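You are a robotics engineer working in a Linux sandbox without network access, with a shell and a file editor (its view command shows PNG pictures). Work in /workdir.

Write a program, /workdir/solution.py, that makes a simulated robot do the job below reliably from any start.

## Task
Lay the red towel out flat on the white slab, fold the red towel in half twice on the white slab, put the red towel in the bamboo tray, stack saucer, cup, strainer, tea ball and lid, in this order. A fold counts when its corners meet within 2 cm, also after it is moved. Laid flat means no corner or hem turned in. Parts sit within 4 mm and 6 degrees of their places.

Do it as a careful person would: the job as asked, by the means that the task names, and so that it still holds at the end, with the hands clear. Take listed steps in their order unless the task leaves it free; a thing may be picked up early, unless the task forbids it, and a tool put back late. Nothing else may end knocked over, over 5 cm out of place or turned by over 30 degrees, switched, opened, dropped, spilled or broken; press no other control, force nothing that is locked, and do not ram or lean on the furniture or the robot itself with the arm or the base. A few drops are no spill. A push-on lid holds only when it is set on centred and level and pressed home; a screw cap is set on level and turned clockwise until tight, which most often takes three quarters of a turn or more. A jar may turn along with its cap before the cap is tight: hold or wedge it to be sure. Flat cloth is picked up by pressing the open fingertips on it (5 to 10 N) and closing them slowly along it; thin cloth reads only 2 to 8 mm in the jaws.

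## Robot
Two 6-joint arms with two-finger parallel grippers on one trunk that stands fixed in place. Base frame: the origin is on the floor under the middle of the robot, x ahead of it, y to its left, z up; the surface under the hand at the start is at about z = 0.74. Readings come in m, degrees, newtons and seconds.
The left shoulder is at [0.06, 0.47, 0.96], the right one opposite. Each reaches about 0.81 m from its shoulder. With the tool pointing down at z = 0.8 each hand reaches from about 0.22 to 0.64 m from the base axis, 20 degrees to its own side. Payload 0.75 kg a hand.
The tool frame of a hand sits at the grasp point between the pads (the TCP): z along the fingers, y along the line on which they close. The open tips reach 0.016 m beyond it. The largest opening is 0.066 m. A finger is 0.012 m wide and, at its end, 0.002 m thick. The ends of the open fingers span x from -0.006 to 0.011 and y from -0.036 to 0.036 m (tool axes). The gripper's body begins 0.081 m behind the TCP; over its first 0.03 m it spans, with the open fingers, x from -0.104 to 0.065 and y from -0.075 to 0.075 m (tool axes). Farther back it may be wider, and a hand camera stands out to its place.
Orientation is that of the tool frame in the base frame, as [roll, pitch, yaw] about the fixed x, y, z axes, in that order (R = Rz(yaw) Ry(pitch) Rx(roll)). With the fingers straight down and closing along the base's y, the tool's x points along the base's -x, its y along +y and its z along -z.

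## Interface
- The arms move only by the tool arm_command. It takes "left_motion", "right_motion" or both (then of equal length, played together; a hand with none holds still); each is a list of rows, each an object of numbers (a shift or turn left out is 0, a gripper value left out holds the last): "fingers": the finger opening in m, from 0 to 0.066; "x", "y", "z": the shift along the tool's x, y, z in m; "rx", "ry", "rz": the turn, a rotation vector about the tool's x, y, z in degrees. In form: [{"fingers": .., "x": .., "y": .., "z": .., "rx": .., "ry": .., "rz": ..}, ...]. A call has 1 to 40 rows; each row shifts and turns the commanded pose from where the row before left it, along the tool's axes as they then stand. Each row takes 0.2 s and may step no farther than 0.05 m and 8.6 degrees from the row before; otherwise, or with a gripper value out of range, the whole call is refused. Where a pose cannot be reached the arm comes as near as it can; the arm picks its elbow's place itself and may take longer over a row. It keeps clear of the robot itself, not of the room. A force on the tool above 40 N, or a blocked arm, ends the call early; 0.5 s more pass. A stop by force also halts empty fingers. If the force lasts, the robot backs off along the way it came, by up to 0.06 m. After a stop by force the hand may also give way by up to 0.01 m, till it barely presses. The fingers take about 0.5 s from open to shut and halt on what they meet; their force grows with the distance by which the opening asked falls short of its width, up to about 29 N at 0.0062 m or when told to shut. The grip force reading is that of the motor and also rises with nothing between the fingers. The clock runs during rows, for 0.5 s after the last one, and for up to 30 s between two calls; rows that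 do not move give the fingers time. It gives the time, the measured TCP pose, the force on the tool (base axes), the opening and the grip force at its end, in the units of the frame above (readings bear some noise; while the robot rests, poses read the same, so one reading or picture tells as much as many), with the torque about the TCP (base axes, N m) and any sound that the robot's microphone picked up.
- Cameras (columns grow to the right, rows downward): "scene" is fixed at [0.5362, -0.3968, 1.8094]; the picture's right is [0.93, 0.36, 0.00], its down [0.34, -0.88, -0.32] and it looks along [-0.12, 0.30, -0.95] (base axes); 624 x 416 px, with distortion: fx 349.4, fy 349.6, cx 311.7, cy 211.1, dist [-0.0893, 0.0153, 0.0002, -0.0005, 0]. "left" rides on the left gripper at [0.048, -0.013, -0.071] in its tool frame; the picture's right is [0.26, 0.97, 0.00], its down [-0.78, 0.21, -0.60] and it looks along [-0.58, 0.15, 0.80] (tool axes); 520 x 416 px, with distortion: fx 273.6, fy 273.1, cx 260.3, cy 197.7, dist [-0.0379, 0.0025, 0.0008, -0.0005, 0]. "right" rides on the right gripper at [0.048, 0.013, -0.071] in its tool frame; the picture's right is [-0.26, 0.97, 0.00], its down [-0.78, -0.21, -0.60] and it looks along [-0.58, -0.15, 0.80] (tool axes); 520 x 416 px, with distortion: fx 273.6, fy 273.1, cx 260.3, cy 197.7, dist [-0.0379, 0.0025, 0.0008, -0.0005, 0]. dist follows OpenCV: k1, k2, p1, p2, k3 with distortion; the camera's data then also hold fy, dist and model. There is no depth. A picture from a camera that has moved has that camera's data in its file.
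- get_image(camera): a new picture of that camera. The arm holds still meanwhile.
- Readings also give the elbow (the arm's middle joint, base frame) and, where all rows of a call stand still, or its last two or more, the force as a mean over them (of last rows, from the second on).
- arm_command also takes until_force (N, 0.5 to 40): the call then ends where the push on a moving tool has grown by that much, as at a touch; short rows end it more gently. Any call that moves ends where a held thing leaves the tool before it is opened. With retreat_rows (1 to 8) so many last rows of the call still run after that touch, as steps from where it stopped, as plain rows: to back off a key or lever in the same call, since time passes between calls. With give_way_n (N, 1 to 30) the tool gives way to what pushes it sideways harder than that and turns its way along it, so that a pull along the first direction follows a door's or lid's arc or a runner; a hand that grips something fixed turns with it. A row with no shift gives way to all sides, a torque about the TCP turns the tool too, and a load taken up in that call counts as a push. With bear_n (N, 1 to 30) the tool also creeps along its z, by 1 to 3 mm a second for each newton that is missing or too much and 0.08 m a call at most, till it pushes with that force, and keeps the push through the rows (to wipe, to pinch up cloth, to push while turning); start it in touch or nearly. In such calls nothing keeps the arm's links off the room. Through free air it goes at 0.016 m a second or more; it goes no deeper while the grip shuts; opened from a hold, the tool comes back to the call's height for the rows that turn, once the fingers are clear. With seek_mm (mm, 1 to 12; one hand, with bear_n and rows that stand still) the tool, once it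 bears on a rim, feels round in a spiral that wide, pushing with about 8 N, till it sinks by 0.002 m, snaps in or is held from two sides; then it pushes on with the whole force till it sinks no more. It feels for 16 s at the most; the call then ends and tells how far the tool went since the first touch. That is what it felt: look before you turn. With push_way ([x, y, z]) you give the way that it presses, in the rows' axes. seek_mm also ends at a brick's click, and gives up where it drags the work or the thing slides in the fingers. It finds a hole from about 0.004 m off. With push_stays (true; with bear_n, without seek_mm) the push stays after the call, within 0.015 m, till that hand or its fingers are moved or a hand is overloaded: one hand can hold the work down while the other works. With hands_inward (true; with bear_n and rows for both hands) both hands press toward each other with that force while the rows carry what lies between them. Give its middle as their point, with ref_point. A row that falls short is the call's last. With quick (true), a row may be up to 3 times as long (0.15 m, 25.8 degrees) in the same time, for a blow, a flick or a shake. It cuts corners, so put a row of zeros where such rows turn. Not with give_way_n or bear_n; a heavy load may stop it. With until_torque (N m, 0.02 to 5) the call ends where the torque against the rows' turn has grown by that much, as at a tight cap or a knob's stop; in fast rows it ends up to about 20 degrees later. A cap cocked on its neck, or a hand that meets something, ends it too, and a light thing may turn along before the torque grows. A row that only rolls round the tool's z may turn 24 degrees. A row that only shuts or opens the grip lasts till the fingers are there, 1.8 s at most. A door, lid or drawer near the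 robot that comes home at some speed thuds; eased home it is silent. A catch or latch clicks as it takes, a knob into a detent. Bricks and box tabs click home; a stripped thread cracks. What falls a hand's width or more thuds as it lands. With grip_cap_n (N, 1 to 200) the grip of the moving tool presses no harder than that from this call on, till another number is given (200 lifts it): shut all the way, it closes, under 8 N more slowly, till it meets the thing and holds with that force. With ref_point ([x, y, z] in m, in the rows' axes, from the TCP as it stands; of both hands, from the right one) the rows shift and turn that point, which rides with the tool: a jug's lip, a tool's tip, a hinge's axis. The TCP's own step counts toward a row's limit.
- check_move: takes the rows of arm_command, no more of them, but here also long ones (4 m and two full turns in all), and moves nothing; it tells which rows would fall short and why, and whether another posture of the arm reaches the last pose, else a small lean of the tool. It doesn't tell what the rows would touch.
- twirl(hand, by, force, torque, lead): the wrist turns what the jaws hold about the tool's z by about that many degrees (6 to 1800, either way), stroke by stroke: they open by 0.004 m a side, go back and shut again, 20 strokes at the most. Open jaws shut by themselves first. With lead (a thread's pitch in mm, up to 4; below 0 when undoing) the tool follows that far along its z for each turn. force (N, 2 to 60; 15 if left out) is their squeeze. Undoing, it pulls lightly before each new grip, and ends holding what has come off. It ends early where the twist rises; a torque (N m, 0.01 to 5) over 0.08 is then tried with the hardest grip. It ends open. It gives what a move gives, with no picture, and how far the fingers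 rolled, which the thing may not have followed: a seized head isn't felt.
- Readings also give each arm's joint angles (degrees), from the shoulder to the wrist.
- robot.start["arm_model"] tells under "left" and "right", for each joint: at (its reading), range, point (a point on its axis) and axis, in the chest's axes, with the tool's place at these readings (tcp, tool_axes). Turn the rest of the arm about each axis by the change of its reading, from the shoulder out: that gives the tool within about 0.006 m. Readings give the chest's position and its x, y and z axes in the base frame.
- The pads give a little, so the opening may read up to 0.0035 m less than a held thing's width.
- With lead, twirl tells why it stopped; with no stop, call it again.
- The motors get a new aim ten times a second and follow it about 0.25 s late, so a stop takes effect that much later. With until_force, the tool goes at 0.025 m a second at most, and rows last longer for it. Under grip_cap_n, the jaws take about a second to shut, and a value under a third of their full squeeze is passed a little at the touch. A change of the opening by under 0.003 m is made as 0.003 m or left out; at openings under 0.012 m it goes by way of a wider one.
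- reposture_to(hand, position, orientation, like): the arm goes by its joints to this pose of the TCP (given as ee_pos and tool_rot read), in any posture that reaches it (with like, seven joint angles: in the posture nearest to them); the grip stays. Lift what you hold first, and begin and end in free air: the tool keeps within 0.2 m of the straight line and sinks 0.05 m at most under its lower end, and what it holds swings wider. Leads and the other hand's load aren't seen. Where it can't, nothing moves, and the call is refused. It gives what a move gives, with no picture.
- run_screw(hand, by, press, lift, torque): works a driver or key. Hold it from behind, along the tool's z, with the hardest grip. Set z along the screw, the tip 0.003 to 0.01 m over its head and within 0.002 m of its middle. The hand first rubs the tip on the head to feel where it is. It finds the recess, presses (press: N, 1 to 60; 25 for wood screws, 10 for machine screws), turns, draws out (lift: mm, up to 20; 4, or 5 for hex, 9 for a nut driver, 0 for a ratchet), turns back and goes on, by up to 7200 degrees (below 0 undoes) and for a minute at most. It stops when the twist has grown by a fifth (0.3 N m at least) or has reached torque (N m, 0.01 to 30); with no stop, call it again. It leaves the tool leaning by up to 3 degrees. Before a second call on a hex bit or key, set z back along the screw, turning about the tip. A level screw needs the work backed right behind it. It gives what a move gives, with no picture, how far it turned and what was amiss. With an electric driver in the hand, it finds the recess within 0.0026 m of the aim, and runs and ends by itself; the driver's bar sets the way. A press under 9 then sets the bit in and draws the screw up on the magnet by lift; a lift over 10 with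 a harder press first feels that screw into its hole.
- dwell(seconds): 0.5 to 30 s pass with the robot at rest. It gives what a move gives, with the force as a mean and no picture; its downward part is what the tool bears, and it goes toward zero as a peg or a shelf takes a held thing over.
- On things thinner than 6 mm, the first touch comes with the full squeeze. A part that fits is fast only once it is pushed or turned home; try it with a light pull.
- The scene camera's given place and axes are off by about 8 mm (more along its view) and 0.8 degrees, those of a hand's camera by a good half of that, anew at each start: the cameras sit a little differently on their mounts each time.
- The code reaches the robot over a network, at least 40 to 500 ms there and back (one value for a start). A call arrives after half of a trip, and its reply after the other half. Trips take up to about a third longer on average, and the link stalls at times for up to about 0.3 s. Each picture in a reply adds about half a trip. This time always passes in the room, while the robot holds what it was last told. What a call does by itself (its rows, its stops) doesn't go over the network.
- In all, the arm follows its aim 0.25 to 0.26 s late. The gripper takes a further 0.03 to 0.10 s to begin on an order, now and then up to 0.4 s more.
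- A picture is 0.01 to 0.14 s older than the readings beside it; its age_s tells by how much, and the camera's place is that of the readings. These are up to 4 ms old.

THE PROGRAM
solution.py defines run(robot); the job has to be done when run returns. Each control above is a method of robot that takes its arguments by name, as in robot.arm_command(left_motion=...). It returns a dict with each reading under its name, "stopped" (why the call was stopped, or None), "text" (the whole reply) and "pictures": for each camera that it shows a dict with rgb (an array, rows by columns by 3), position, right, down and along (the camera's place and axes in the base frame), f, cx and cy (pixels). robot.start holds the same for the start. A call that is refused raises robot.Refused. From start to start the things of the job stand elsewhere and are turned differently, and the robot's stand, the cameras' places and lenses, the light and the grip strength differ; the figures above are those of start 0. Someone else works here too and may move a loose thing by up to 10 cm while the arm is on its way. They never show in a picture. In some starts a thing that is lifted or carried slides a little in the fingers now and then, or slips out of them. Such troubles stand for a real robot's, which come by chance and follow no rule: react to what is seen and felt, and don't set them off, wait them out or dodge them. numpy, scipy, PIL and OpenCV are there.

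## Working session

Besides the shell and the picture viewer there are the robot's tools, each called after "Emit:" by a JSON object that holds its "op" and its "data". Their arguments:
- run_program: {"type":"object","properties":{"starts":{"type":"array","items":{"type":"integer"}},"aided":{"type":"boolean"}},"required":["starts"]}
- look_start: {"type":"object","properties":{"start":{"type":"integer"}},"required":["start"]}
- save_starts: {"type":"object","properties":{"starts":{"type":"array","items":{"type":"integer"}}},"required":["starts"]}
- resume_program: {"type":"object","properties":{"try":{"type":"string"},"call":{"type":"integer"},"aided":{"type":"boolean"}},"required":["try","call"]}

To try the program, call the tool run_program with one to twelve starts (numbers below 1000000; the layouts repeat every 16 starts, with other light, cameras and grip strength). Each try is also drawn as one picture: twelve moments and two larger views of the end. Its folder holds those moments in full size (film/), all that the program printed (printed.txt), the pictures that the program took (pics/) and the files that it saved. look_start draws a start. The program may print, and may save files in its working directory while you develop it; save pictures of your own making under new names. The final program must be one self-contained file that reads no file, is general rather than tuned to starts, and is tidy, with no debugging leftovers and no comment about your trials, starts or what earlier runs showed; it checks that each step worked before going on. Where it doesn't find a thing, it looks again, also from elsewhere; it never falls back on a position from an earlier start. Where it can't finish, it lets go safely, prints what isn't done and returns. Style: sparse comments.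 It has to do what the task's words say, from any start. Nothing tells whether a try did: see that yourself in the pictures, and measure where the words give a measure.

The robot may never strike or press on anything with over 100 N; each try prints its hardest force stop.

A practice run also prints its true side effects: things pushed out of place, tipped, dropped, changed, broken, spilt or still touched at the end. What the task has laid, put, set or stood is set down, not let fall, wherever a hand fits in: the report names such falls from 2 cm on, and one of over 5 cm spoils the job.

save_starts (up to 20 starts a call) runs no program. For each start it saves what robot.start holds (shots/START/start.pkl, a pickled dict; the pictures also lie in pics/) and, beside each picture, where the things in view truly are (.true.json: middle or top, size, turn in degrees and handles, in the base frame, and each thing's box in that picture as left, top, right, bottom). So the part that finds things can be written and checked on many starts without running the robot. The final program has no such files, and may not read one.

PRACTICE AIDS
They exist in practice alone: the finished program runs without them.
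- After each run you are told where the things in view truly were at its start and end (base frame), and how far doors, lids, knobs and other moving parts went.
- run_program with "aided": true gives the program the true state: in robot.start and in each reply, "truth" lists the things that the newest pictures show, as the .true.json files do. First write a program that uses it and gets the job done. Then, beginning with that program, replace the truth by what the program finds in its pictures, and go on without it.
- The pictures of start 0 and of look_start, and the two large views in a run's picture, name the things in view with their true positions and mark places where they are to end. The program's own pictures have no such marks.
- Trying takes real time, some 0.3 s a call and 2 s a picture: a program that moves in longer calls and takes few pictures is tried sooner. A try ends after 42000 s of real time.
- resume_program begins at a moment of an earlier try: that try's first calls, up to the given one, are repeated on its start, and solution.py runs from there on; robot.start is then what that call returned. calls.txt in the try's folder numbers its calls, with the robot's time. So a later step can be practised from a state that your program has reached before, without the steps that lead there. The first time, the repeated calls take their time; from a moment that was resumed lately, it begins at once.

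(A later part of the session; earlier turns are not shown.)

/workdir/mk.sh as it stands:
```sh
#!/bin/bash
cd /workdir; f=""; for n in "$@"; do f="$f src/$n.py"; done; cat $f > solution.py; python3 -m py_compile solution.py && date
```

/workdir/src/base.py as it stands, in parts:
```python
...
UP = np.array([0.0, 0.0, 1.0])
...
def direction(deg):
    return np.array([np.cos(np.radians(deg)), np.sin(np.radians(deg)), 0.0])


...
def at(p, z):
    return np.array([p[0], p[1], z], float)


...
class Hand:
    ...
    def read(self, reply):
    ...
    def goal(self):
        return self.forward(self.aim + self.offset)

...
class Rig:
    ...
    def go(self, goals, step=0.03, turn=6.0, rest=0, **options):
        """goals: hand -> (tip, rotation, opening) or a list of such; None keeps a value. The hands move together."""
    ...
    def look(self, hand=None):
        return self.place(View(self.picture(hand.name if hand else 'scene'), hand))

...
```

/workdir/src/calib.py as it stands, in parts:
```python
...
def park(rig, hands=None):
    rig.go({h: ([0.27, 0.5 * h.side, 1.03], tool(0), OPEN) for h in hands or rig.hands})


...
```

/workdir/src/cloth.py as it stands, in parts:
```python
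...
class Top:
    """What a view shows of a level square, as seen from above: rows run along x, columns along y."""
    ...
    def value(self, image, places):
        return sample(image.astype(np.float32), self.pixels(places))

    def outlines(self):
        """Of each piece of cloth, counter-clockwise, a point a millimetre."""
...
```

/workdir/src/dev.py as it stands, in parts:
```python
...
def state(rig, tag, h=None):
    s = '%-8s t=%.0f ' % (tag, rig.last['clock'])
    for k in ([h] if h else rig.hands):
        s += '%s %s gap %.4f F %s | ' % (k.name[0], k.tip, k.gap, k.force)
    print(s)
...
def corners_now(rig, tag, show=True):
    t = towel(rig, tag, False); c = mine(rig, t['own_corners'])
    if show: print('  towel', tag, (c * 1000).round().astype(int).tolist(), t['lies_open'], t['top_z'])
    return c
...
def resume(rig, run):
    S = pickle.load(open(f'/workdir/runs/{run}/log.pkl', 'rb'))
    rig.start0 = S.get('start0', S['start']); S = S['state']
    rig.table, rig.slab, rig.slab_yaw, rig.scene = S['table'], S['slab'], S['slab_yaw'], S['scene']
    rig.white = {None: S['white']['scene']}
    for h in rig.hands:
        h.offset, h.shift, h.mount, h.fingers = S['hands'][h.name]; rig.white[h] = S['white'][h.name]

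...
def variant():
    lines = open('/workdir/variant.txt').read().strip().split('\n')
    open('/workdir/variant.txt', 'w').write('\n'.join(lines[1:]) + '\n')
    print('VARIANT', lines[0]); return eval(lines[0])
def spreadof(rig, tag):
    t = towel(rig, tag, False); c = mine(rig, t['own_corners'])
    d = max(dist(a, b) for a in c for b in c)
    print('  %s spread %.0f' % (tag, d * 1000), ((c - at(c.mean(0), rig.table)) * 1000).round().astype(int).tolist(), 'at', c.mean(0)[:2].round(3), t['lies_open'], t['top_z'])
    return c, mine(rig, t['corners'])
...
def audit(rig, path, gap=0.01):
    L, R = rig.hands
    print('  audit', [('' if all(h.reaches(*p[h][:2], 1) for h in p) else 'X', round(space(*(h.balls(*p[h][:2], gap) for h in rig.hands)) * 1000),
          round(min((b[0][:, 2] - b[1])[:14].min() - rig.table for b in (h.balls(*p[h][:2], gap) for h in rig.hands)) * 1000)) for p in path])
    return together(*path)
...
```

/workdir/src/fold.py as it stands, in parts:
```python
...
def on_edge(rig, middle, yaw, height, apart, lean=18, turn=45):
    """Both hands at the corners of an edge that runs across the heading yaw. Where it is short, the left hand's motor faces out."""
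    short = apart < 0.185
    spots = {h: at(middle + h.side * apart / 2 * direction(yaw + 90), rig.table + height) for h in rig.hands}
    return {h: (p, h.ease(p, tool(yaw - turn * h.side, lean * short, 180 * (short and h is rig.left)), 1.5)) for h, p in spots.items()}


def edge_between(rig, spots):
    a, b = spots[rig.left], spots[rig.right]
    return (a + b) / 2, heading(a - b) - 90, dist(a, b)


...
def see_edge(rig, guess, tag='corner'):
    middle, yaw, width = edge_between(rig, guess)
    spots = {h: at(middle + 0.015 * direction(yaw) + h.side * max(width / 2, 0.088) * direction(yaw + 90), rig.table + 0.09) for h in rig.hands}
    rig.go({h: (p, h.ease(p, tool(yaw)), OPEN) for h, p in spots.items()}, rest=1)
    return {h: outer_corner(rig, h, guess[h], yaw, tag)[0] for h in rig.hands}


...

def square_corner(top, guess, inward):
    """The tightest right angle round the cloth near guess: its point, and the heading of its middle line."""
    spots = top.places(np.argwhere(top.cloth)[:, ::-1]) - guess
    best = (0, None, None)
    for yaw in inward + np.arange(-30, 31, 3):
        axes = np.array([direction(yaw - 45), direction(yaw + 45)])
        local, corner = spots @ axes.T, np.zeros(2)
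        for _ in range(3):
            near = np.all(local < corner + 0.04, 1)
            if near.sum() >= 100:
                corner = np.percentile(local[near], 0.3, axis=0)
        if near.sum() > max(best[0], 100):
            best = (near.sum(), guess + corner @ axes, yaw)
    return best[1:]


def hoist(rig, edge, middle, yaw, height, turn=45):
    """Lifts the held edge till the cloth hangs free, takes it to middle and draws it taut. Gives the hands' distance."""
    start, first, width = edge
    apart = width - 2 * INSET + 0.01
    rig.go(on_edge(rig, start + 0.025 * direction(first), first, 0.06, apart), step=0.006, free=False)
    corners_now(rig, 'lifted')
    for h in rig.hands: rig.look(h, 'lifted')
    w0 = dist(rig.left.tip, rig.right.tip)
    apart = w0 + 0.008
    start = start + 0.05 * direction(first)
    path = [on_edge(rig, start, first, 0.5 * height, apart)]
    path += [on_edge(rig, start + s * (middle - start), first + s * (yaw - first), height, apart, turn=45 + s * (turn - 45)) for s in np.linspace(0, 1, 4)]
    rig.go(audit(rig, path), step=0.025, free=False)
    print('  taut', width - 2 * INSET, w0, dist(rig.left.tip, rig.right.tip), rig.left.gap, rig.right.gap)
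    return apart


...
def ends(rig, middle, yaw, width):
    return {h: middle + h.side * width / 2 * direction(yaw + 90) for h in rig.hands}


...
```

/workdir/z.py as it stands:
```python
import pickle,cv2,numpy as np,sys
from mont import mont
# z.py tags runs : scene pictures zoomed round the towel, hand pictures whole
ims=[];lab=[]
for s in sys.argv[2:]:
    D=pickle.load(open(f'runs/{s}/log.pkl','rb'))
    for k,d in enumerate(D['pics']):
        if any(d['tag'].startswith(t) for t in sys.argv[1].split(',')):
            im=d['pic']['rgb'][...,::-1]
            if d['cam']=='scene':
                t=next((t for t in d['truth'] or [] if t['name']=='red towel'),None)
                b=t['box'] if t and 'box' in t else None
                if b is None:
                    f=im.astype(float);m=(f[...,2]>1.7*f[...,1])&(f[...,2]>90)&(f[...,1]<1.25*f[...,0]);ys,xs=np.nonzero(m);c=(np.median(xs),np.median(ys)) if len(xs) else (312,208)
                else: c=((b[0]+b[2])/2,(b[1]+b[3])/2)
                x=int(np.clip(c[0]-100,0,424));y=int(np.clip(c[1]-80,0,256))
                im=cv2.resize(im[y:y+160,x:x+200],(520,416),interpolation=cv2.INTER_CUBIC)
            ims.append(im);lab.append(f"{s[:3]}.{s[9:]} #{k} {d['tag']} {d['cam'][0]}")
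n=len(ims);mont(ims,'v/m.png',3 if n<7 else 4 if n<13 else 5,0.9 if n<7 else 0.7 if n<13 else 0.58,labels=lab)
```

Emit:
{"op": "resume_program", "data": {"try": "047_start9", "call": 183, "aided": true}}

```text
start 9: the program ran to its end; ended at 346 s after 49 calls; force stops 0; side effects: towel tray was pushed out of place; tea towel is still touched; picture: runs/053_start9/film.png
truly, at the start (base frame, m): red towel middle [0.563, 0.052, 0.76], its own corners [[0.603, 0.163, 0.741], [0.512, 0.047, 0.741], [0.54, -0.07, 0.741], [0.663, 0.089, 0.741]], 22% lying open; white slab top [0.448, -0.02, 0.74], turned -90.0 degrees; towel tray top [0.435, -0.298, 0.746], turned -84.0 degrees; green saucer middle [0.303, 0.278, 0.757], turned -137.0 degrees; green tea cup middle [0.668, 0.216, 0.773], turned -141.0 degrees; tea strainer middle [0.464, 0.261, 0.771], turned 169.0 degrees; pressed tea ball middle [0.53, 0.27, 0.762], turned -87.0 degrees; green cup lid middle [0.551, 0.357, 0.766], turned -88.0 degrees; bamboo tray middle [0.435, -0.298, 0.751], turned -84.0 degrees
truly, at the end (base frame, m): red towel middle [0.396, 0.018, 0.855], its own corners [[0.313, -0.045, 0.932], [0.328, -0.043, 0.939], [0.342, -0.036, 0.741], [0.313, -0.01, 0.741]], 11% lying open; white slab top [0.448, -0.02, 0.74], turned -90.0 degrees; towel tray top [0.423, -0.451, 0.746], turned -90.0 degrees; green saucer middle [0.303, 0.278, 0.757], turned -137.0 degrees; green tea cup middle [0.668, 0.216, 0.773], turned -141.0 degrees; tea strainer middle [0.464, 0.261, 0.771], turned 169.0 degrees; pressed tea ball middle [0.53, 0.27, 0.762], turned -87.0 degrees; green cup lid middle [0.551, 0.357, 0.766], turned -88.0 degrees; tea board middle [0.415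, 0.309, 0.747], turned -86.0 degrees
    corner left [403.  91.] True
    corner right [282. -61.] True
  audit [('', 21, 88)]
!! call not played 319.4 stopped in row 9 (left hand): the held thing left the tool; the commanded pose is now the measured one []
  pinch left down [0.6 0.5 0.2] shut [-6.4 -6.3 -0.6] gap 0.0025 28.4 t 322.6
  pinch right down [ 2.  -0.5  0.8] shut [ 2.4  0.5 -0.7] gap 0.0023 28.3 t 322.6
  lift     hands s 33 h 59  s,t,h [[24, -95, 58], [35, -84, 66], [256, -85, 4], [265, -87, 7]] pairs 17 10
  lift     hands s 77 h 148  s,t,h [[67, -92, 146], [77, -82, 154], [224, -79, 4], [232, -82, 7]] pairs 16 9
  lift     hands s 118 h 227  s,t,h [[106, -92, 225], [117, -82, 232], [153, -62, 8], [147, -71, 3]] pairs 17 12
  lift     hands s 128 h 301  s,t,h [[116, -90, 304], [128, -80, 311], [169, -71, 87], [167, -78, 83]] pairs 17 9
  hang     hands s -1 h 308  s,t,h [[-11, -91, 304], [0, -81, 312], [46, -61, 88], [46, -69, 84]] pairs 17 9
  land     hands s -3 h 266  s,t,h [[-13, -92, 261], [-2, -81, 268], [34, -57, 43], [34, -66, 39]] pairs 17 9
  land     hands s 14 h 256  s,t,h [[4, -91, 251], [15, -80, 259], [62, -56, 34], [62, -64, 30]] pairs 17 9
  land     hands s 29 h 246  s,t,h [[19, -91, 242], [30, -80, 249], [74, -57, 24], [75, -65, 20]] pairs 17 10
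  land     hands s 43 h 236  s,t,h [[33, -91, 232], [44, -80, 240], [90, -59, 14], [91, -67, 11]] pairs 17 9
  land     hands s 59 h 226  s,t,h [[48, -91, 222], [59, -81, 230], [103, -59, 4], [84, -69, 1]] pairs 17 21
  land     hands s 73 h 216  s,t,h [[63, -91, 212], [74, -81, 220], [104, -60, 1], [84, -69, 1]] pairs 17 22
  land     hands s 88 h 207  s,t,h [[77, -91, 203], [88, -81, 210], [107, -61, 1], [80, -68, 1]] pairs 17 28
  land     hands s 104 h 196  s,t,h [[92, -91, 192], [103, -81, 199], [111, -67, 1], [72, -63, 1]] pairs 17 39
```

```bash
cd /workdir && python3 z.py lift,hang,land 053_start9
```

```text
(no output)
```

View /workdir/v/m.png

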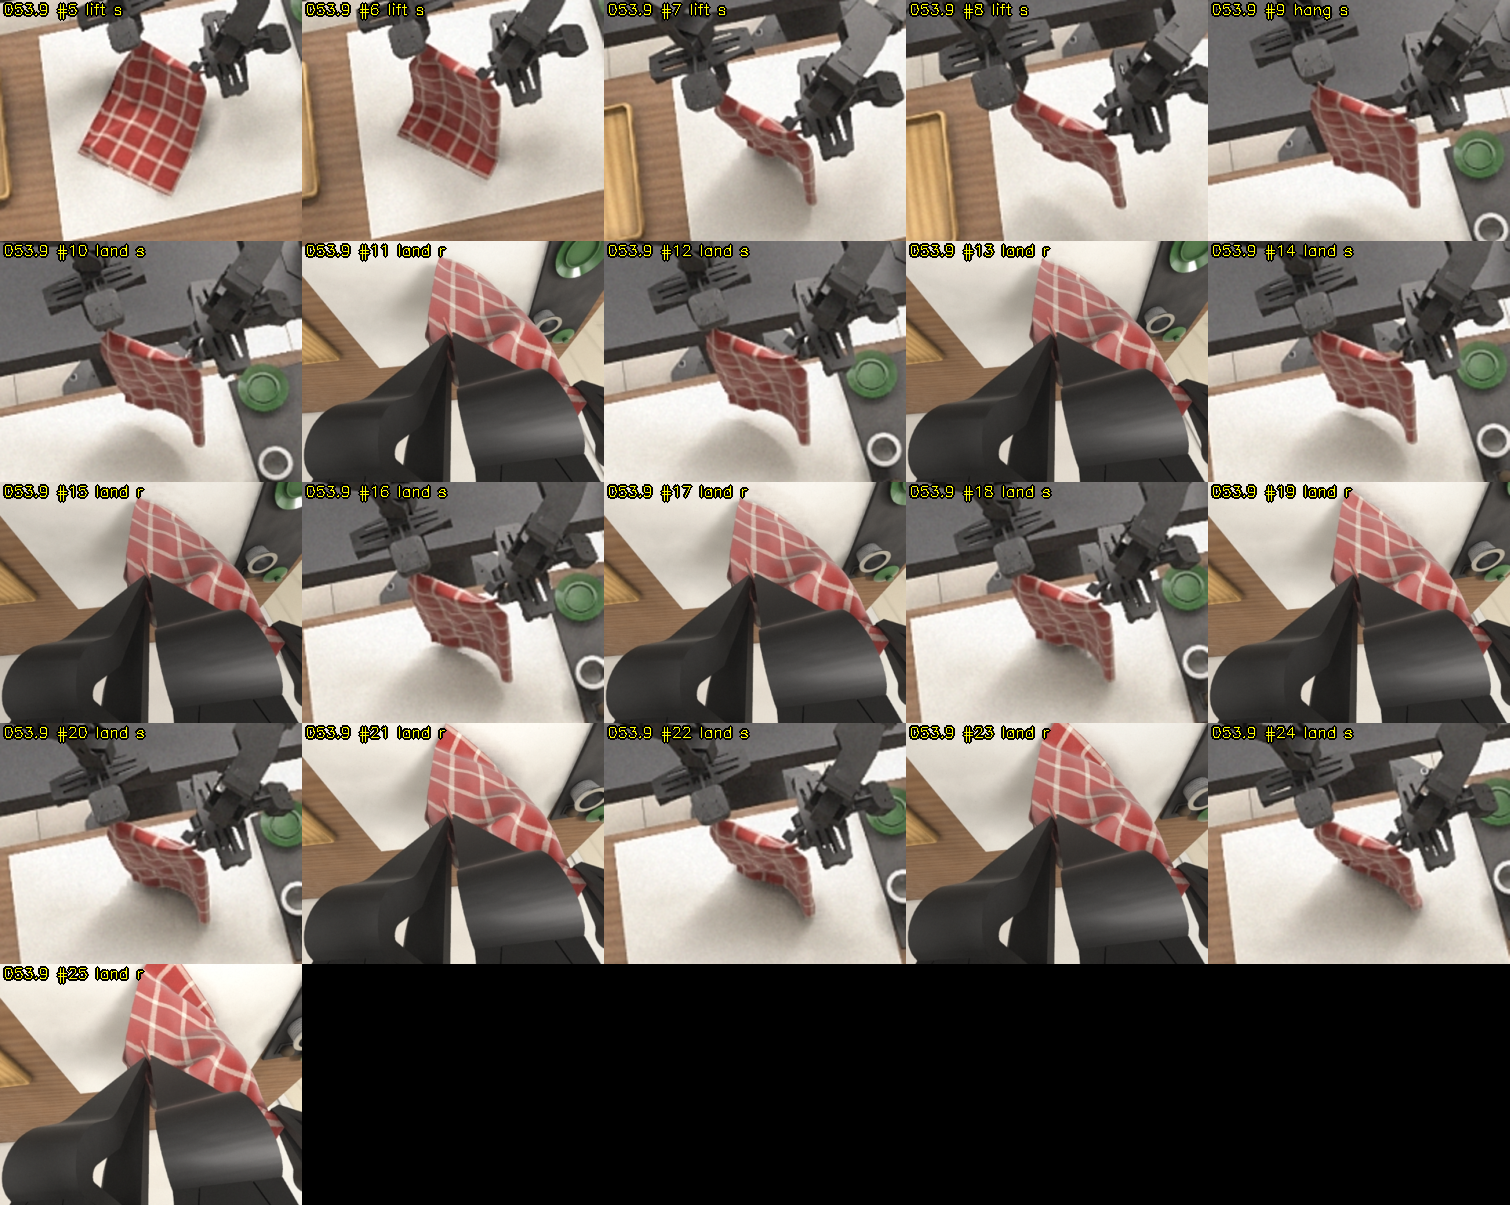

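```bash
cd /workdir && tail -1 runs/053_start9/calls.txt && cat > src/e28.py <<'E'

def job(rig):
    L, R = rig.hands
    resume(rig, '053_start9'); z = rig.table
    _, yaw, apart = edge_between(rig, {h: h.tip for h in rig.hands}); apart += 0.006
    def tell(tag, m0, yaw):
        c = corners_now(rig, tag, False); m = (L.tip + R.tip) / 2; way = direction(yaw)
        print('  %-8s hands s %.0f h %.0f  s,t,h' % (tag, (m - m0) @ way * 1000, (m[2] - z) * 1000), [((k - m0) @ np.array([way, direction(yaw + 90), UP]).T * 1000).round().astype(int).tolist() for k in c[2:]], 'pairs %.0f %.0f' % (np.linalg.norm(c[0] - c[1]) * 1000, np.linalg.norm(c[2] - c[3]) * 1000))
    m0, yaw = np.array([0.29, 0.085, z]), -35
    for s, h in variant():
        rig.go(on_edge(rig, m0 + s * direction(yaw), yaw, h, apart), step=0.012, free=False)
        tell('land', m0, yaw)
    rig.look(R, 'land')
E
echo "[(0.14,0.19),(0.18,0.185),(0.22,0.18),(0.26,0.17),(0.29,0.14),(0.30,0.11),(0.26,0.09),(0.22,0.07),(0.19,0.05)]" > variant.txt
./mk.sh base cam calib cloth dev towel tray fold e28
```

```text
232 346.3 s get_image
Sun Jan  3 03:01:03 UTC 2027
```

Emit:
{"op": "resume_program", "data": {"try": "053_start9", "call": 232, "aided": true}}

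```text
start 9: the program ran to its end; ended at 360 s after 19 calls; force stops 0; side effects: towel tray was pushed out of place; tea towel is still touched; picture: runs/054_start9/film.png
truly, at the start (base frame, m): red towel middle [0.563, 0.052, 0.76], its own corners [[0.603, 0.163, 0.741], [0.512, 0.047, 0.741], [0.54, -0.07, 0.741], [0.663, 0.089, 0.741]], 22% lying open; white slab top [0.448, -0.02, 0.74], turned -90.0 degrees; towel tray top [0.435, -0.298, 0.746], turned -84.0 degrees; green saucer middle [0.303, 0.278, 0.757], turned -137.0 degrees; green tea cup middle [0.668, 0.216, 0.773], turned -141.0 degrees; tea strainer middle [0.464, 0.261, 0.771], turned 169.0 degrees; pressed tea ball middle [0.53, 0.27, 0.762], turned -87.0 degrees; green cup lid middle [0.551, 0.357, 0.766], turned -88.0 degrees; bamboo tray middle [0.435, -0.298, 0.751], turned -84.0 degrees
truly, at the end (base frame, m): red towel middle [0.5, -0.052, 0.764], its own corners [[0.383, -0.09, 0.794], [0.398, -0.088, 0.801], [0.425, -0.089, 0.741], [0.413, -0.077, 0.741]], 24% lying open; white slab top [0.448, -0.02, 0.74], turned -90.0 degrees; towel tray top [0.423, -0.451, 0.746], turned -90.0 degrees; green saucer middle [0.303, 0.278, 0.757], turned -137.0 degrees; green tea cup middle [0.668, 0.216, 0.773], turned -141.0 degrees; tea strainer middle [0.464, 0.261, 0.771], turned 169.0 degrees; pressed tea ball middle [0.53, 0.27, 0.762], turned -87.0 degrees; green cup lid middle [0.551, 0.357, 0.766], turned -88.0 degrees; tea board middle [0.415, 0.309, 0.747], turned -86.0 degrees; bamboo tray middle [0.423, -0.451, 0.751], turned -90.0 degrees
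VARIANT [(0.14,0.19),(0.18,0.185),(0.22,0.18),(0.26,0.17),(0.29,0.14),(0.30,0.11),(0.26,0.09),(0.22,0.07),(0.19,0.05)]
  land     hands s 140 h 190  s,t,h [[108, -69, 1], [86, -67, 1]] pairs 17 23
  land     hands s 180 h 184  s,t,h [[136, -73, 3], [115, -71, 1]] pairs 16 21
  land     hands s 220 h 180  s,t,h [[173, -73, 1], [157, -71, 1]] pairs 17 16
  land     hands s 259 h 170  s,t,h [[204, -64, 1], [187, -60, 1]] pairs 16 18
  land     hands s 289 h 139  s,t,h [[208, -63, 1], [192, -59, 1]] pairs 17 16
  land     hands s 299 h 109  s,t,h [[209, -62, 1], [193, -59, 1]] pairs 17 16
  land     hands s 260 h 89  s,t,h [[209, -62, 1], [192, -59, 1]] pairs 16 17
  land     hands s 219 h 68  s,t,h [[209, -62, 1], [192, -59, 1]] pairs 17 17
  land     hands s 189 h 48  s,t,h [[209, -62, 1], [192, -59, 1]] pairs 17 17
```

```bash
cd /workdir && python3 z.py land 054_start9
```

```text
(no output)
```

View /workdir/v/m.png

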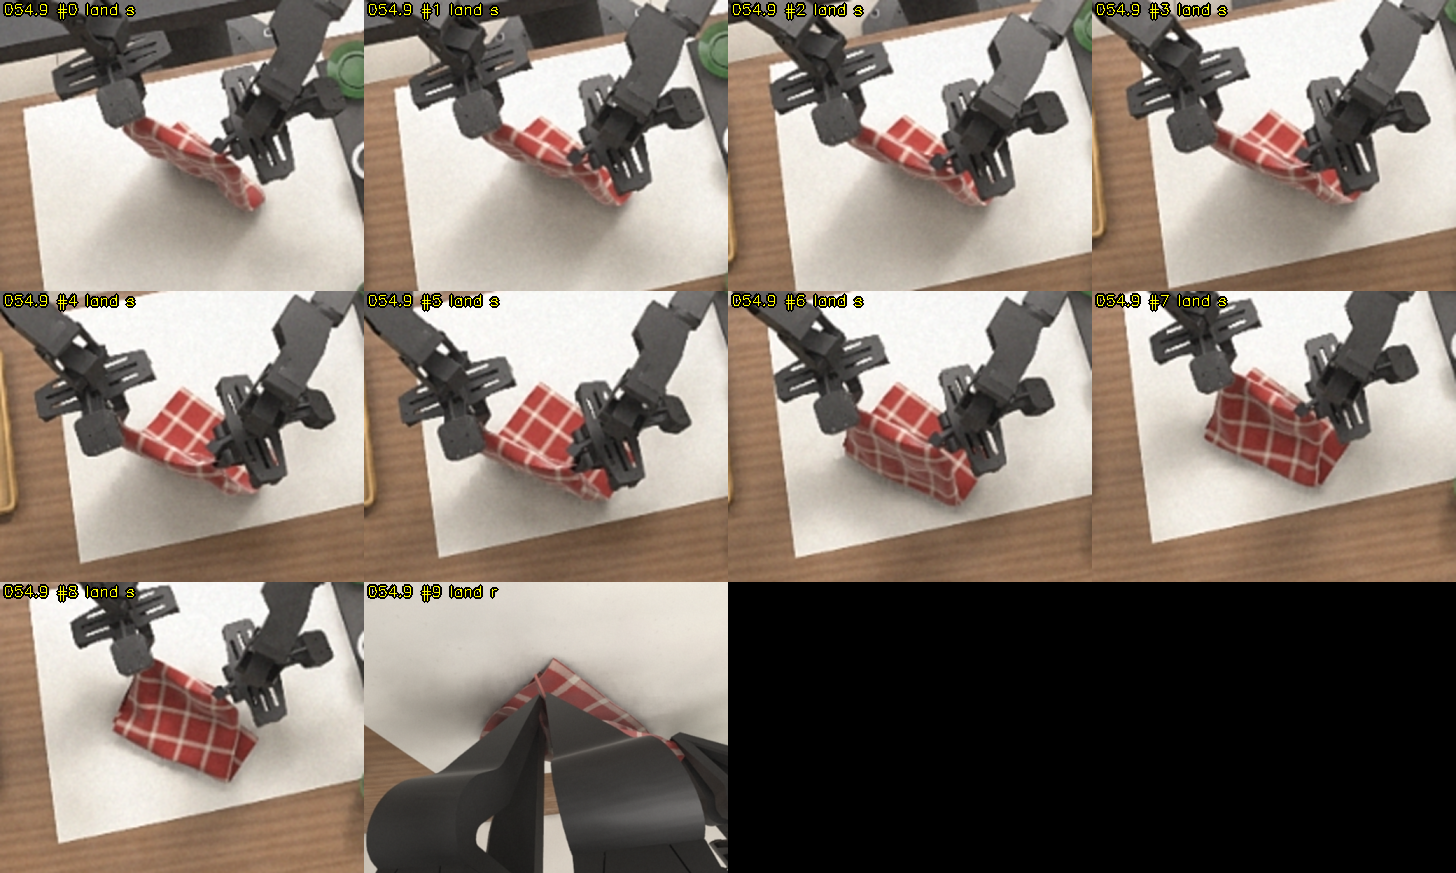

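```bash
cd /workdir && cat src/cam.py src/cloth.py src/calib.py; tail -1 runs/054_start9/calls.txt
```

```text
# ---------------------------------------------------------------- cameras

class View:
    """A picture with the place and axes that its camera really had."""

    def __init__(self, picture, hand=None):
        self.rgb, self.hand = picture['rgb'], hand
        self.K = np.array([[picture['f'], 0, picture['cx']], [0, picture.get('fy', picture['f']), picture['cy']], [0, 0, 1.0]])
        self.lens = np.array(picture.get('dist', np.zeros(5)), float)
        u, _, v = np.linalg.svd(np.array([picture['right'], picture['down'], picture['along']], float).T)
        self.p, self.R = np.array(picture['position'], float), u @ v
        self.f = self.K[0, 0]

    def pixels(self, points):
        c = (np.asarray(points, float) - self.p) @ self.R
        depth = np.where(c[..., 2] > 1e-3, c[..., 2], np.nan)
        x, y = c[..., 0] / depth, c[..., 1] / depth
        k1, k2, p1, p2, k3 = self.lens
        r = x * x + y * y
        r = np.where(r < 2.5, r, np.nan)
        s = 1 + r * (k1 + r * (k2 + r * k3))
        u, v = x * s + 2 * p1 * x * y + p2 * (r + 2 * x * x), y * s + p1 * (r + 2 * y * y) + 2 * p2 * x * y
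        return np.nan_to_num(np.stack([u * self.K[0, 0] + self.K[0, 2], v * self.K[1, 1] + self.K[1, 2]], -1), nan=-1e4)

    def sights(self, pixels):
        """Lines of sight in the camera's own axes."""
        pixels = np.asarray(pixels, float).reshape(-1, 1, 2)
        if not len(pixels):
            return np.zeros((0, 3))
        stop = (cv2.TERM_CRITERIA_COUNT, 20, 0)
        flat = cv2.undistortPointsIter(pixels, self.K, self.lens, None, None, stop).reshape(-1, 2)
        return np.c_[flat, np.ones(len(flat))]

    def on_plane(self, pixels, z):
        rays = self.sights(pixels) @ self.R.T
        return self.p + rays * ((z - self.p[2]) / np.minimum(rays[:, 2], -1e-3))[:, None]

    def within(self, pixels, margin=2):
        h, w = self.rgb.shape[:2]
        return np.all((pixels >= margin) & (pixels <= np.array([w, h]) - 1 - margin), -1)


def sample(image, pixels):
    pixels = np.asarray(pixels, float)
    if image.ndim == 3:
        return np.stack([sample(image[..., k], pixels) for k in range(image.shape[2])], -1)
    return ndimage.map_coordinates(image, [pixels[..., 1], pixels[..., 0]], order=1, mode='nearest')


def edge_points(image, least):
    """Sub-pixel edge points of a smooth one-channel image, with normals toward the brighter side."""
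    gx, gy = cv2.Sobel(image, cv2.CV_32F, 1, 0) / 8, cv2.Sobel(image, cv2.CV_32F, 0, 1) / 8
    size = np.hypot(gx, gy)
    ys, xs = np.nonzero(size[4:-4, 4:-4] > least)
    ys, xs = ys + 4, xs + 4
    points, mid = np.c_[xs, ys].astype(float), size[ys, xs]
    normals = np.c_[gx[ys, xs], gy[ys, xs]] / mid[:, None]
    back, front = sample(size, points - normals), sample(size, points + normals)
    crest = (mid >= back) & (mid > front)
    shift = 0.5 * (back - front) / np.minimum(back - 2 * mid + front, -1e-6)
    return (points + shift[:, None] * normals)[crest], normals[crest]


def slab_edges(view):
    """Points where white borders on wood, and the normals toward the white."""
    rgb = cv2.GaussianBlur(view.rgb.astype(np.float32), (0, 0), 1.0) + 1
    points, normals = edge_points(np.ascontiguousarray(rgb[..., 2]), 7)
    white, wood = sample(rgb, points + 3.5 * normals), sample(rgb, points - 3.5 * normals)
    r, g, b = (wood / white).T
    keep = (white[:, 2] > 100) & (white[:, 0] < 1.3 * white[:, 2]) & (wood[:, 0] > 55)
    keep &= (r > 1.3 * b) & (r < 2.6 * b) & (r > 1.15 * g) & (r < 1.7 * g) & (g > 1.1 * b)
    return points[keep], normals[keep]


def rectangle(centre, yaw, size, z):
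    """Corners, counter-clockwise from the near right one."""
    signs = np.array([[-1, -1], [1, -1], [1, 1], [-1, 1]]) * np.asarray(size) / 2
    return at(centre, z) + np.c_[signs, np.zeros(4)] @ about_z(yaw).T


def find_slab(view, z):
    """Rough centre and yaw of the slab: its edge points vote for them."""
    points, normals = slab_edges(view)
    spots = view.on_plane(points, z)[:, :2]
    along = view.on_plane(points + normals[:, ::-1] * [1, -1], z)[:, :2] - spots
    inward = view.on_plane(points + normals, z)[:, :2] - spots
    across = along[:, ::-1] * [1, -1] / np.linalg.norm(along, axis=1)[:, None]
    across *= np.sign(np.sum(across * inward, 1))[:, None]
    grid = np.stack(np.meshgrid(np.arange(0.2, 0.8, 0.008), np.arange(-0.4, 0.4, 0.008)), -1).reshape(-1, 2)
    best = (0, None, 0)
    for yaw in np.radians(np.arange(-20, 21, 2)):
        axes, votes = about_z(yaw)[:2, :2], np.zeros(len(grid))
        local, facing, centres = spots @ axes, across @ axes, grid @ axes
        for k in (0, 1):
            for sign in (-1, 1):
                own = local[facing[:, k] * -sign > 0.95][::2]
                near = np.abs(own[:, k] - centres[:, k, None] - sign * SLAB[k] / 2) < 0.008
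                near &= np.abs(own[:, 1 - k] - centres[:, 1 - k, None]) < SLAB[1 - k] / 2
                votes += np.sqrt(near.sum(1))
        if votes.max() > best[0]:
            best = (votes.max(), grid[votes.argmax()], yaw)
    return best[1:] if best[0] > 10 else None


def off_line(p, R, sights, a, b):
    """Angle by which each sight misses the line from a to b, and the line's normal in the picture."""
    normal = R.T @ np.cross(b - p, a - p)
    normal /= np.hypot(normal[0], normal[1])
    return sights @ normal, normal[:2]


# ---------------------------------------------------------------- seeing the towel

class Top:
    """What a view shows of a level square, as seen from above: rows run along x, columns along y."""

    def __init__(self, view, centre, half, step):
        self.view, self.step, self.origin = view, step, np.asarray(centre, float) - [half, half, 0]
        n = int(2 * half / step)
        pixels = view.pixels(self.places(np.stack(np.meshgrid(np.arange(n), np.arange(n)), -1))).astype(np.float32)
        self.rgb = cv2.remap(view.rgb, pixels, None, cv2.INTER_LINEAR).astype(np.float32) / view.white
        self.seen = cv2.remap(view.clear, pixels, None, cv2.INTER_NEAREST) > 0
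        self.open = self.shaped(self.seen, cv2.MORPH_ERODE, 0.008)
        r, g, b = np.moveaxis(self.rgb, -1, 0)
        self.red = (r - g - 1.35 * np.maximum(g - b, 0)) / (r + 0.08)
        pink = self.shaped((self.red > 0.075) & (r - g > 0.03) & self.seen, cv2.MORPH_OPEN, 0.002)
        red = self.shaped(pink & (self.red > 0.3), cv2.MORPH_OPEN, 0.004)
        self.cloth = ndimage.binary_fill_holes(ndimage.binary_propagation(red, mask=self.shaped(pink, cv2.MORPH_CLOSE, 0.012)))

    def shaped(self, mask, how, width):
        n = int(width / self.step) | 1
        disc = cv2.getStructuringElement(cv2.MORPH_ELLIPSE, (n, n))
        return cv2.morphologyEx(mask.astype(np.uint8), how, disc, borderType=cv2.BORDER_CONSTANT, borderValue=0) > 0

    def places(self, pixels):
        pixels = np.asarray(pixels, float)
        return self.origin + self.step * np.stack([pixels[..., 1], pixels[..., 0], 0 * pixels[..., 0]], -1)

    def pixels(self, places):
        return (np.asarray(places, float) - self.origin)[..., 1::-1] / self.step

    def value(self, image, places):
        return sample(image.astype(np.float32), self.pixels(places))

    def outlines(self):
        """Of each piece of cloth, counter-clockwise, a point a millimetre."""
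        for line in cv2.findContours(self.cloth.astype(np.uint8), cv2.RETR_EXTERNAL, cv2.CHAIN_APPROX_NONE)[0]:
            if cv2.contourArea(line) * self.step ** 2 > 5e-4:
                line = self.places(ndimage.gaussian_filter1d(line[:, 0].astype(float), 0.8, axis=0, mode='wrap'))
                line = np.r_[line, line[:1]]
                way = np.r_[0, np.cumsum(np.linalg.norm(np.diff(line, axis=0), axis=1))]
                yield np.array([np.interp(np.arange(0, way[-1], 0.001), way, k) for k in line.T]).T

    def grain(self, places):
        """Heading of the stripes there, up to a quarter turn, and how clear it is."""
        smooth = cv2.GaussianBlur(self.red, (0, 0), 0.0008 / self.step)
        slope = self.value(cv2.Sobel(smooth, -1, 0, 1), places) + 1j * self.value(cv2.Sobel(smooth, -1, 1, 0), places)
        total = np.sum(slope ** 4 / (np.abs(slope) ** 2 + 1e-9))
        return np.degrees(np.angle(total)) / 4, abs(total) / (np.sum(np.abs(slope) ** 2) + 1e-9)


def straight(points):
    """Middle and direction of the line through the points, and how far they stray from it."""
    middle = points.mean(0)
    way = np.linalg.svd(points - middle)[2][0]
    way *= np.sign(way @ (points[-1] - points[0]))
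    return middle, way, float(np.sqrt(np.mean(np.cross(points - middle, way)[:, 2] ** 2)))


class Corner:
    """Where two straight edges of the outline meet. flaw is under 1 for a corner of the towel; ear is how much of its tip is missing."""

    def __init__(self, top, line, k):
        legs = [line[(k + s * np.arange(16, 46)) % len(line)] for s in (1, -1)]
        legs = [leg[top.value(top.open, leg) > 0.99] for leg in legs]
        self.flaw, self.point = np.inf, line[k]
        if min(map(len, legs)) < 12:
            return
        (p, a, bent_a), (q, b, bent_b) = map(straight, legs)
        self.point = p + a * np.cross(q - p, b)[2] / (np.cross(a, b)[2] + 1e-9)
        self.edges, self.inward = (a, b), unit(a + b)
        self.ear = float(np.linalg.norm(line - self.point, axis=1).min())
        steps = np.arange(0.008, 0.05, 0.001)
        inside = self.point + steps[:, None, None] * a + steps[:, None] * b
        grain, clear = top.grain(inside[top.value(top.cloth & top.open, inside) > 0.99])
        self.flaws = np.array([abs(np.degrees(np.arccos(np.clip(a @ b, -1, 1))) - 90) / 20, max(bent_a, bent_b) / 0.002, self.ear / 0.022,
                               abs(wrap(grain - heading(self.inward) - 45, 90)) / 14, (1 - clear) / 0.7])
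        self.flaw = float(self.flaws.max() + 0.1 * self.flaws.sum()) / 1.3


def find_corners(top):
    found = []
    for line in top.outlines():
        ahead, behind = np.roll(line, -28, 0) - line, np.roll(line, 28, 0) - line
        angle = np.degrees(np.arctan2(np.cross(ahead, behind)[:, 2], np.sum(ahead * behind, 1))) % 360
        peaks = (angle < 135) & (angle == ndimage.minimum_filter1d(angle, 35, mode='wrap')) & (top.value(top.open, line) > 0.99)
        found += [Corner(top, line, k) for k in np.nonzero(peaks)[0]]
    return sorted((c for c in found if c.flaw < 3), key=lambda c: c.flaw)


def robust_fit(misses, z, scale, rounds=2):
    """Gauss-Newton on misses(z) with outliers played down; z is in units of its prior spread."""
    for _ in range(rounds):
        r = misses(z)
        J = np.array([(misses(z + 1e-3 * e) - r) / 1e-3 for e in np.eye(len(z))]).T
        w = 1 / (scale ** 2 + r ** 2)
        z = z - np.linalg.solve(J.T @ (J * w[:, None]) + np.eye(len(z)), J.T @ (w * r) + z)
    return z


def some(indices, most):
    return indices[np.linspace(0, len(indices) - 1, min(len(indices), most)).astype(int)]


def finger_lines():
    """Outline of the open fingers' ends in tool axes, as the hand camera sees it."""
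    lines = [((14.0, 14.7, -14.0), (7.9, 1.9, 16.0)), ((8.35, 0, 15.8), (-2.2, 0, 15.9)), ((-2.2, 0, 15.9), (-11.9, 2.7, -14.0))]
    return [[(np.array(p) / 1000 + [0, OPEN / 2, 0]) * [1, side, 1] for p in line[::side]] for side in (-1, 1) for line in lines]


def calibrate(rig, scene, shots):
    """Fits joint offsets, camera mounts and the slab's place to the slab's edges and the fingers' outline."""
    found = find_slab(scene, rig.table)
    if found is None:
        raise Trouble('the white slab was not found')
    arm = np.r_[0.015, 0.008, 0.008, 0.035, 0.02, 0.05, [0.007] * 3, [0.006] * 3, 0.3, [0.003] * 3]
    prior = np.r_[0.03, 0.03, 0.03, 0.01, 0.0005, 0.0005, [0.01] * 3, [0.015] * 3, 0.3, arm, arm]
    own = {rig.left: slice(13, 29), rig.right: slice(29, 45)}
    mounts, outlines = {}, {}
    for h in rig.hands:
        view, q = next((v, q) for v, q in shots if v.hand is h)
        _, _, tcp, R = h.links(q)
        mounts[h] = (R.T @ (view.p - tcp), R.T @ view.R)
        backdrop = np.max([v.rgb.max(2) for v, _ in shots if v.hand is h], 0).astype(np.float32)
        points, normals = edge_points(cv2.GaussianBlur(backdrop, (0, 0), 1.0), 15)
        outlines[h] = (view, view.sights(points), -normals)
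    sources = [(v, q, (v, v.sights(e[0]), e[1])) for v, q in [(scene, None)] + shots for e in [slab_edges(v)]]

    def mount(x, h):
        return mounts[h][0] + x[own[h]][6:9], turned(x[own[h]][9:12]) @ mounts[h][1]

    def corners(x):
        return rectangle(found[0] + x[:2], found[1] + x[2], SLAB + x[4:6], rig.table + x[3])

    def cases(x):
        """Camera place and axes, the edge shift of its optics, the lines it sees and its edge points."""
        c = corners(x)
        sides = list(zip(c, np.roll(c, -1, 0)))
        for view, q, edges in sources:
            if q is None:
                yield view.p + x[6:9], turned(x[9:12]) @ view.R, x[12], sides, edges
            else:
                y, (p, R) = x[own[view.hand]], mount(x, view.hand)
                _, _, tcp, Rt = view.hand.links(q + y[:6])
                yield tcp + y[13:] + Rt @ p, Rt @ R, y[12], sides, edges
        for h in rig.hands:
            yield *mount(x, h), 0.0, FINGER, outlines[h]

    z = np.zeros(len(prior))
    for gate, scale in ((45, 10), (25, 5), (12, 2), (5, 1), (2.5, 0.6), (1.5, 0.5)):
        picks = []
        for k, (p, R, _, lines, (view, sights, normals)) in enumerate(cases(z * prior)):
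            picks.append([])
            for j, (a, b) in enumerate(lines):
                miss, normal = off_line(p, R, sights, a, b)
                rays = sights @ R.T
                across = np.cross(rays, np.cross(b - a, a - p))
                along = (across @ (p - a)) / (across @ (b - a) + 1e-12)
                fits = np.nonzero((np.abs(miss) * view.f < gate) & (normals @ normal > 0.95) & (along > 0.04) & (along < 0.96))[0]
                if len(fits) >= 8 and (k < len(sources) or gate < 20):
                    picks[-1].append((j, sights[some(fits, 20 if k < len(sources) else 8)]))

        def misses(z):
            return np.concatenate([off_line(p, R, sights, *lines[j])[0] * edges[0].f - shift
                                   for (p, R, shift, lines, edges), pick in zip(cases(z * prior), picks) for j, sights in pick])

        z = robust_fit(misses, z, scale)
    x, left = z * prior, misses(z)
    for h in rig.hands:
        seen = sum(len(pick) for (v, _, _), pick in zip(sources, picks) if v.hand is h)
        if seen < 10 or np.median(np.abs(left)) > 0.5:
            raise Trouble('the cameras could not be matched to the slab')
    for h in rig.hands:
        h.offset, h.shift, h.mount = x[own[h]][:6], x[own[h]][13:], mount(x, h)
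    for h in (None, *rig.hands):
        views = [v for v, _, _ in sources if v.hand is h]
        whites = [sample(v.rgb.astype(np.float32), points + 5 * normals) for v in views for points, normals in [slab_edges(v)]]
        rig.white[h] = np.median(np.concatenate(whites), 0)
    for h in rig.hands:
        dark = np.max([v.rgb.max(2) for v, _ in shots if v.hand is h], 0) < 0.5 * rig.white[h].max()
        parts = ndimage.label(dark)[0]
        h.fingers = ndimage.binary_dilation(ndimage.binary_fill_holes(np.isin(parts, parts[-1]) & dark), iterations=4)
    rig.scene = (scene.p + x[6:9], turned(x[9:12]) @ scene.R)
    scene.p, scene.R = rig.scene
    rig.slab, rig.slab_yaw = corners(x).mean(0), found[1] + x[2]
    rig.table = rig.slab[2]
    rig.report = (x, left, [len(p) for p in picks])


FINGER = finger_lines()
SURVEY = [(0.26, 0.22, 1.08, -20, 0), (0.52, 0.24, 1.02, -125, 0), (0.33, 0.17, 0.93, -45, 0),
          (0.36, 0.30, 1.03, -50, -18), (0.42, 0.15, 1.0, -80, 25), (0.27, 0.20, 1.0, 15, 0)]


def park(rig, hands=None):
    rig.go({h: ([0.27, 0.5 * h.side, 1.03], tool(0), OPEN) for h in hands or rig.hands})


def survey(rig):
    park(rig)
    scene, shots = rig.look(), []
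    for x, y, z, yaw, tilt in SURVEY:
        rig.go({h: ([x, y * h.side, z], tool(yaw * h.side, tilt)) for h in rig.hands}, rest=1)
        shots += [(rig.look(h), h.q) for h in rig.hands]
    calibrate(rig, scene, shots)
    return scene, shots
251 360.2 s get_image
```

```bash
cd /workdir && python3 - <<'E'
s=open('src/fold.py').read()
a=s.index('def square_corner'); b=s.index('def hoist(')
new='''def fit_corner(top, guess, yaw, side, reach=0.1):
    """The right-angled corner near guess of an edge that runs across about yaw: its point, that heading, and how much of its legs is seen."""
    lines = [line[top.value(top.open, line) > 0.99] for line in top.outlines()]
    spots = np.concatenate(lines + [np.zeros((0, 3))]) - guess
    steps = np.arange(-0.06, 0.06, 0.001)
    best = (0.0, guess, yaw)
    for a in yaw + np.arange(-26, 27, 2):
        axes = np.array([direction(a), direction(a - 90 * side)])
        s, t = (spots @ axes.T).T
        ds, dt = s - steps[:, None], t - steps[:, None]
        near = [np.clip(1 - np.abs(d) / 0.003, 0, 1) for d in (ds, dt)]
        rear, flank = near[0] @ ((dt > 0) & (dt < reach)).T, ((ds > 0) & (ds < 0.045)).astype(float) @ near[1].T
        beyond = ((ds < -0.004) & (ds > -0.03)).astype(float) @ ((dt > -0.02) & (dt < 0.04)).T + ((ds > -0.004) & (ds < 0.03)).astype(float) @ ((dt < -0.004) & (dt > -0.02)).T
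        score = np.sqrt(rear * flank) - 0.5 * beyond
        i, j = np.unravel_index(score.argmax(), score.shape)
        if score[i, j] > best[0]:
            best = (score[i, j], at(guess + np.array([steps[i], steps[j]]) @ axes, guess[2]), a)
    return best[1], best[2], best[0]


'''
open('src/fold.py','w').write(s[:a]+new+s[b:])
E
cat > src/e29.py <<'E'

def job(rig):
    L, R = rig.hands
    resume(rig, '054_start9'); z = rig.table
    m, yaw, apart = edge_between(rig, {h: h.tip for h in rig.hands}); apart += 0.006
    guess = at(R.tip, z)
    for _ in range(2):
        point, yaw, score = fit_corner(Top(rig.look(R, 'over'), guess + 0.002 * UP, 0.13, 0.0008), guess, yaw, -1)
        print(point, yaw, score); corners_now(rig, 'over')
        guess = point
        def E(s, t, h, w=apart): return on_edge(rig, point + s * direction(yaw) + (apart / 2 + t) * direction(yaw + 90), yaw, h, w)
        if _ == 0: rig.go(E(0.02, 0.007, 0.05), step=0.012, rest=1, free=False)
    rig.go(audit(rig, [E(0.014, 0.007, 0.03), E(0.009, 0.007, 0.02), E(0.011, 0.007, 0.014, apart - 0.006)]), step=0.01, free=False)
    spreadof(rig, 'down'); state(rig, 'down'); rig.look(R, 'down')
    rig.go({h: [(None, None, 0.012), (None, None, 0.024), (h.goal[0] + 0.06 * UP,)] for h in rig.hands}, step=0.015, free=False)
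    spreadof(rig, 'fold2')
    rig.go({h: (h.goal[0] + 0.05 * UP + 0.06 * h.side * direction(yaw + 90),) for h in rig.hands})
    see_edge(rig, ends(rig, point + 0.097 * direction(yaw + 90), yaw, 0.195), 'fold2'); park(rig); spreadof(rig, 'fold2')
E
./mk.sh base cam calib cloth dev towel tray fold e29
```

```text
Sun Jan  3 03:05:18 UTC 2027
```

Emit:
{"op": "resume_program", "data": {"try": "054_start9", "call": 251, "aided": true}}

```text
start 9: the program ran to its end; ended at 385 s after 16 calls; force stops 0; side effects: towel tray was pushed out of place; picture: runs/055_start9/film.png
truly, at the start (base frame, m): red towel middle [0.563, 0.052, 0.76], its own corners [[0.603, 0.163, 0.741], [0.512, 0.047, 0.741], [0.54, -0.07, 0.741], [0.663, 0.089, 0.741]], 22% lying open; white slab top [0.448, -0.02, 0.74], turned -90.0 degrees; towel tray top [0.435, -0.298, 0.746], turned -84.0 degrees; green saucer middle [0.303, 0.278, 0.757], turned -137.0 degrees; green tea cup middle [0.668, 0.216, 0.773], turned -141.0 degrees; tea strainer middle [0.464, 0.261, 0.771], turned 169.0 degrees; pressed tea ball middle [0.53, 0.27, 0.762], turned -87.0 degrees; green cup lid middle [0.551, 0.357, 0.766], turned -88.0 degrees; bamboo tray middle [0.435, -0.298, 0.751], turned -84.0 degrees
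truly, at the end (base frame, m): red towel middle [0.518, -0.057, 0.75], its own corners [[0.416, -0.07, 0.749], [0.423, -0.085, 0.748], [0.425, -0.089, 0.741], [0.412, -0.077, 0.741]], 23% lying open; white slab top [0.448, -0.02, 0.74], turned -90.0 degrees; towel tray top [0.423, -0.451, 0.746], turned -90.0 degrees; green saucer middle [0.303, 0.278, 0.757], turned -137.0 degrees; green tea cup middle [0.668, 0.216, 0.773], turned -141.0 degrees; tea strainer middle [0.464, 0.261, 0.771], turned 169.0 degrees; pressed tea ball middle [0.53, 0.27, 0.762], turned -87.0 degrees; green cup lid middle [0.551, 0.357, 0.766], turned -88.0 degrees; bamboo tray middle [0.423, -0.451, 0.751], turned -90.0 degrees; tea board middle [0.415, 0.309, 0.747], turned -86.0 degrees
[ 0.4137 -0.0727  0.7392] -47.67337375416025 45.35392464517823
  towel over [[384, -87, 793], [399, -85, 800], [426, -86, 740], [414, -74, 740]] 0.24 0.822
[ 0.4137 -0.0727  0.7392] -47.67337375416025 54.93669145378449
  towel over [[415, -84, 781], [430, -86, 789], [426, -86, 740], [414, -74, 740]] 0.23 0.838
  audit [('', 62, 88), ('', 62, 78), ('', 56, 71)]
  down spread 19 [[-9, 2, 5], [6, 1, 12], [7, -8, 1], [-5, 4, 1]] at [ 0.418 -0.078] 0.23 0.802
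down     t=365 l [0.5371 0.0215 0.7624] gap 0.0025 F [-14.5   8.6   2.4] | r [ 0.4272 -0.0773  0.7467] gap 0.0022 F [-2.7 -4.9  2.2] | 
  fold2 spread 21 [[-3, 10, 9], [4, -5, 8], [6, -9, 1], [-7, 3, 1]] at [ 0.42  -0.077] 0.23 0.795
    fold2 left [558.  60.] True
    fold2 right [413. -74.] True
  fold2 spread 21 [[-3, 10, 9], [4, -5, 8], [6, -9, 1], [-7, 3, 1]] at [ 0.42  -0.077] 0.23 0.795
```

```bash
cd /workdir && python3 z.py over,down,fold2 055_start9
```

```text
(no output)
```

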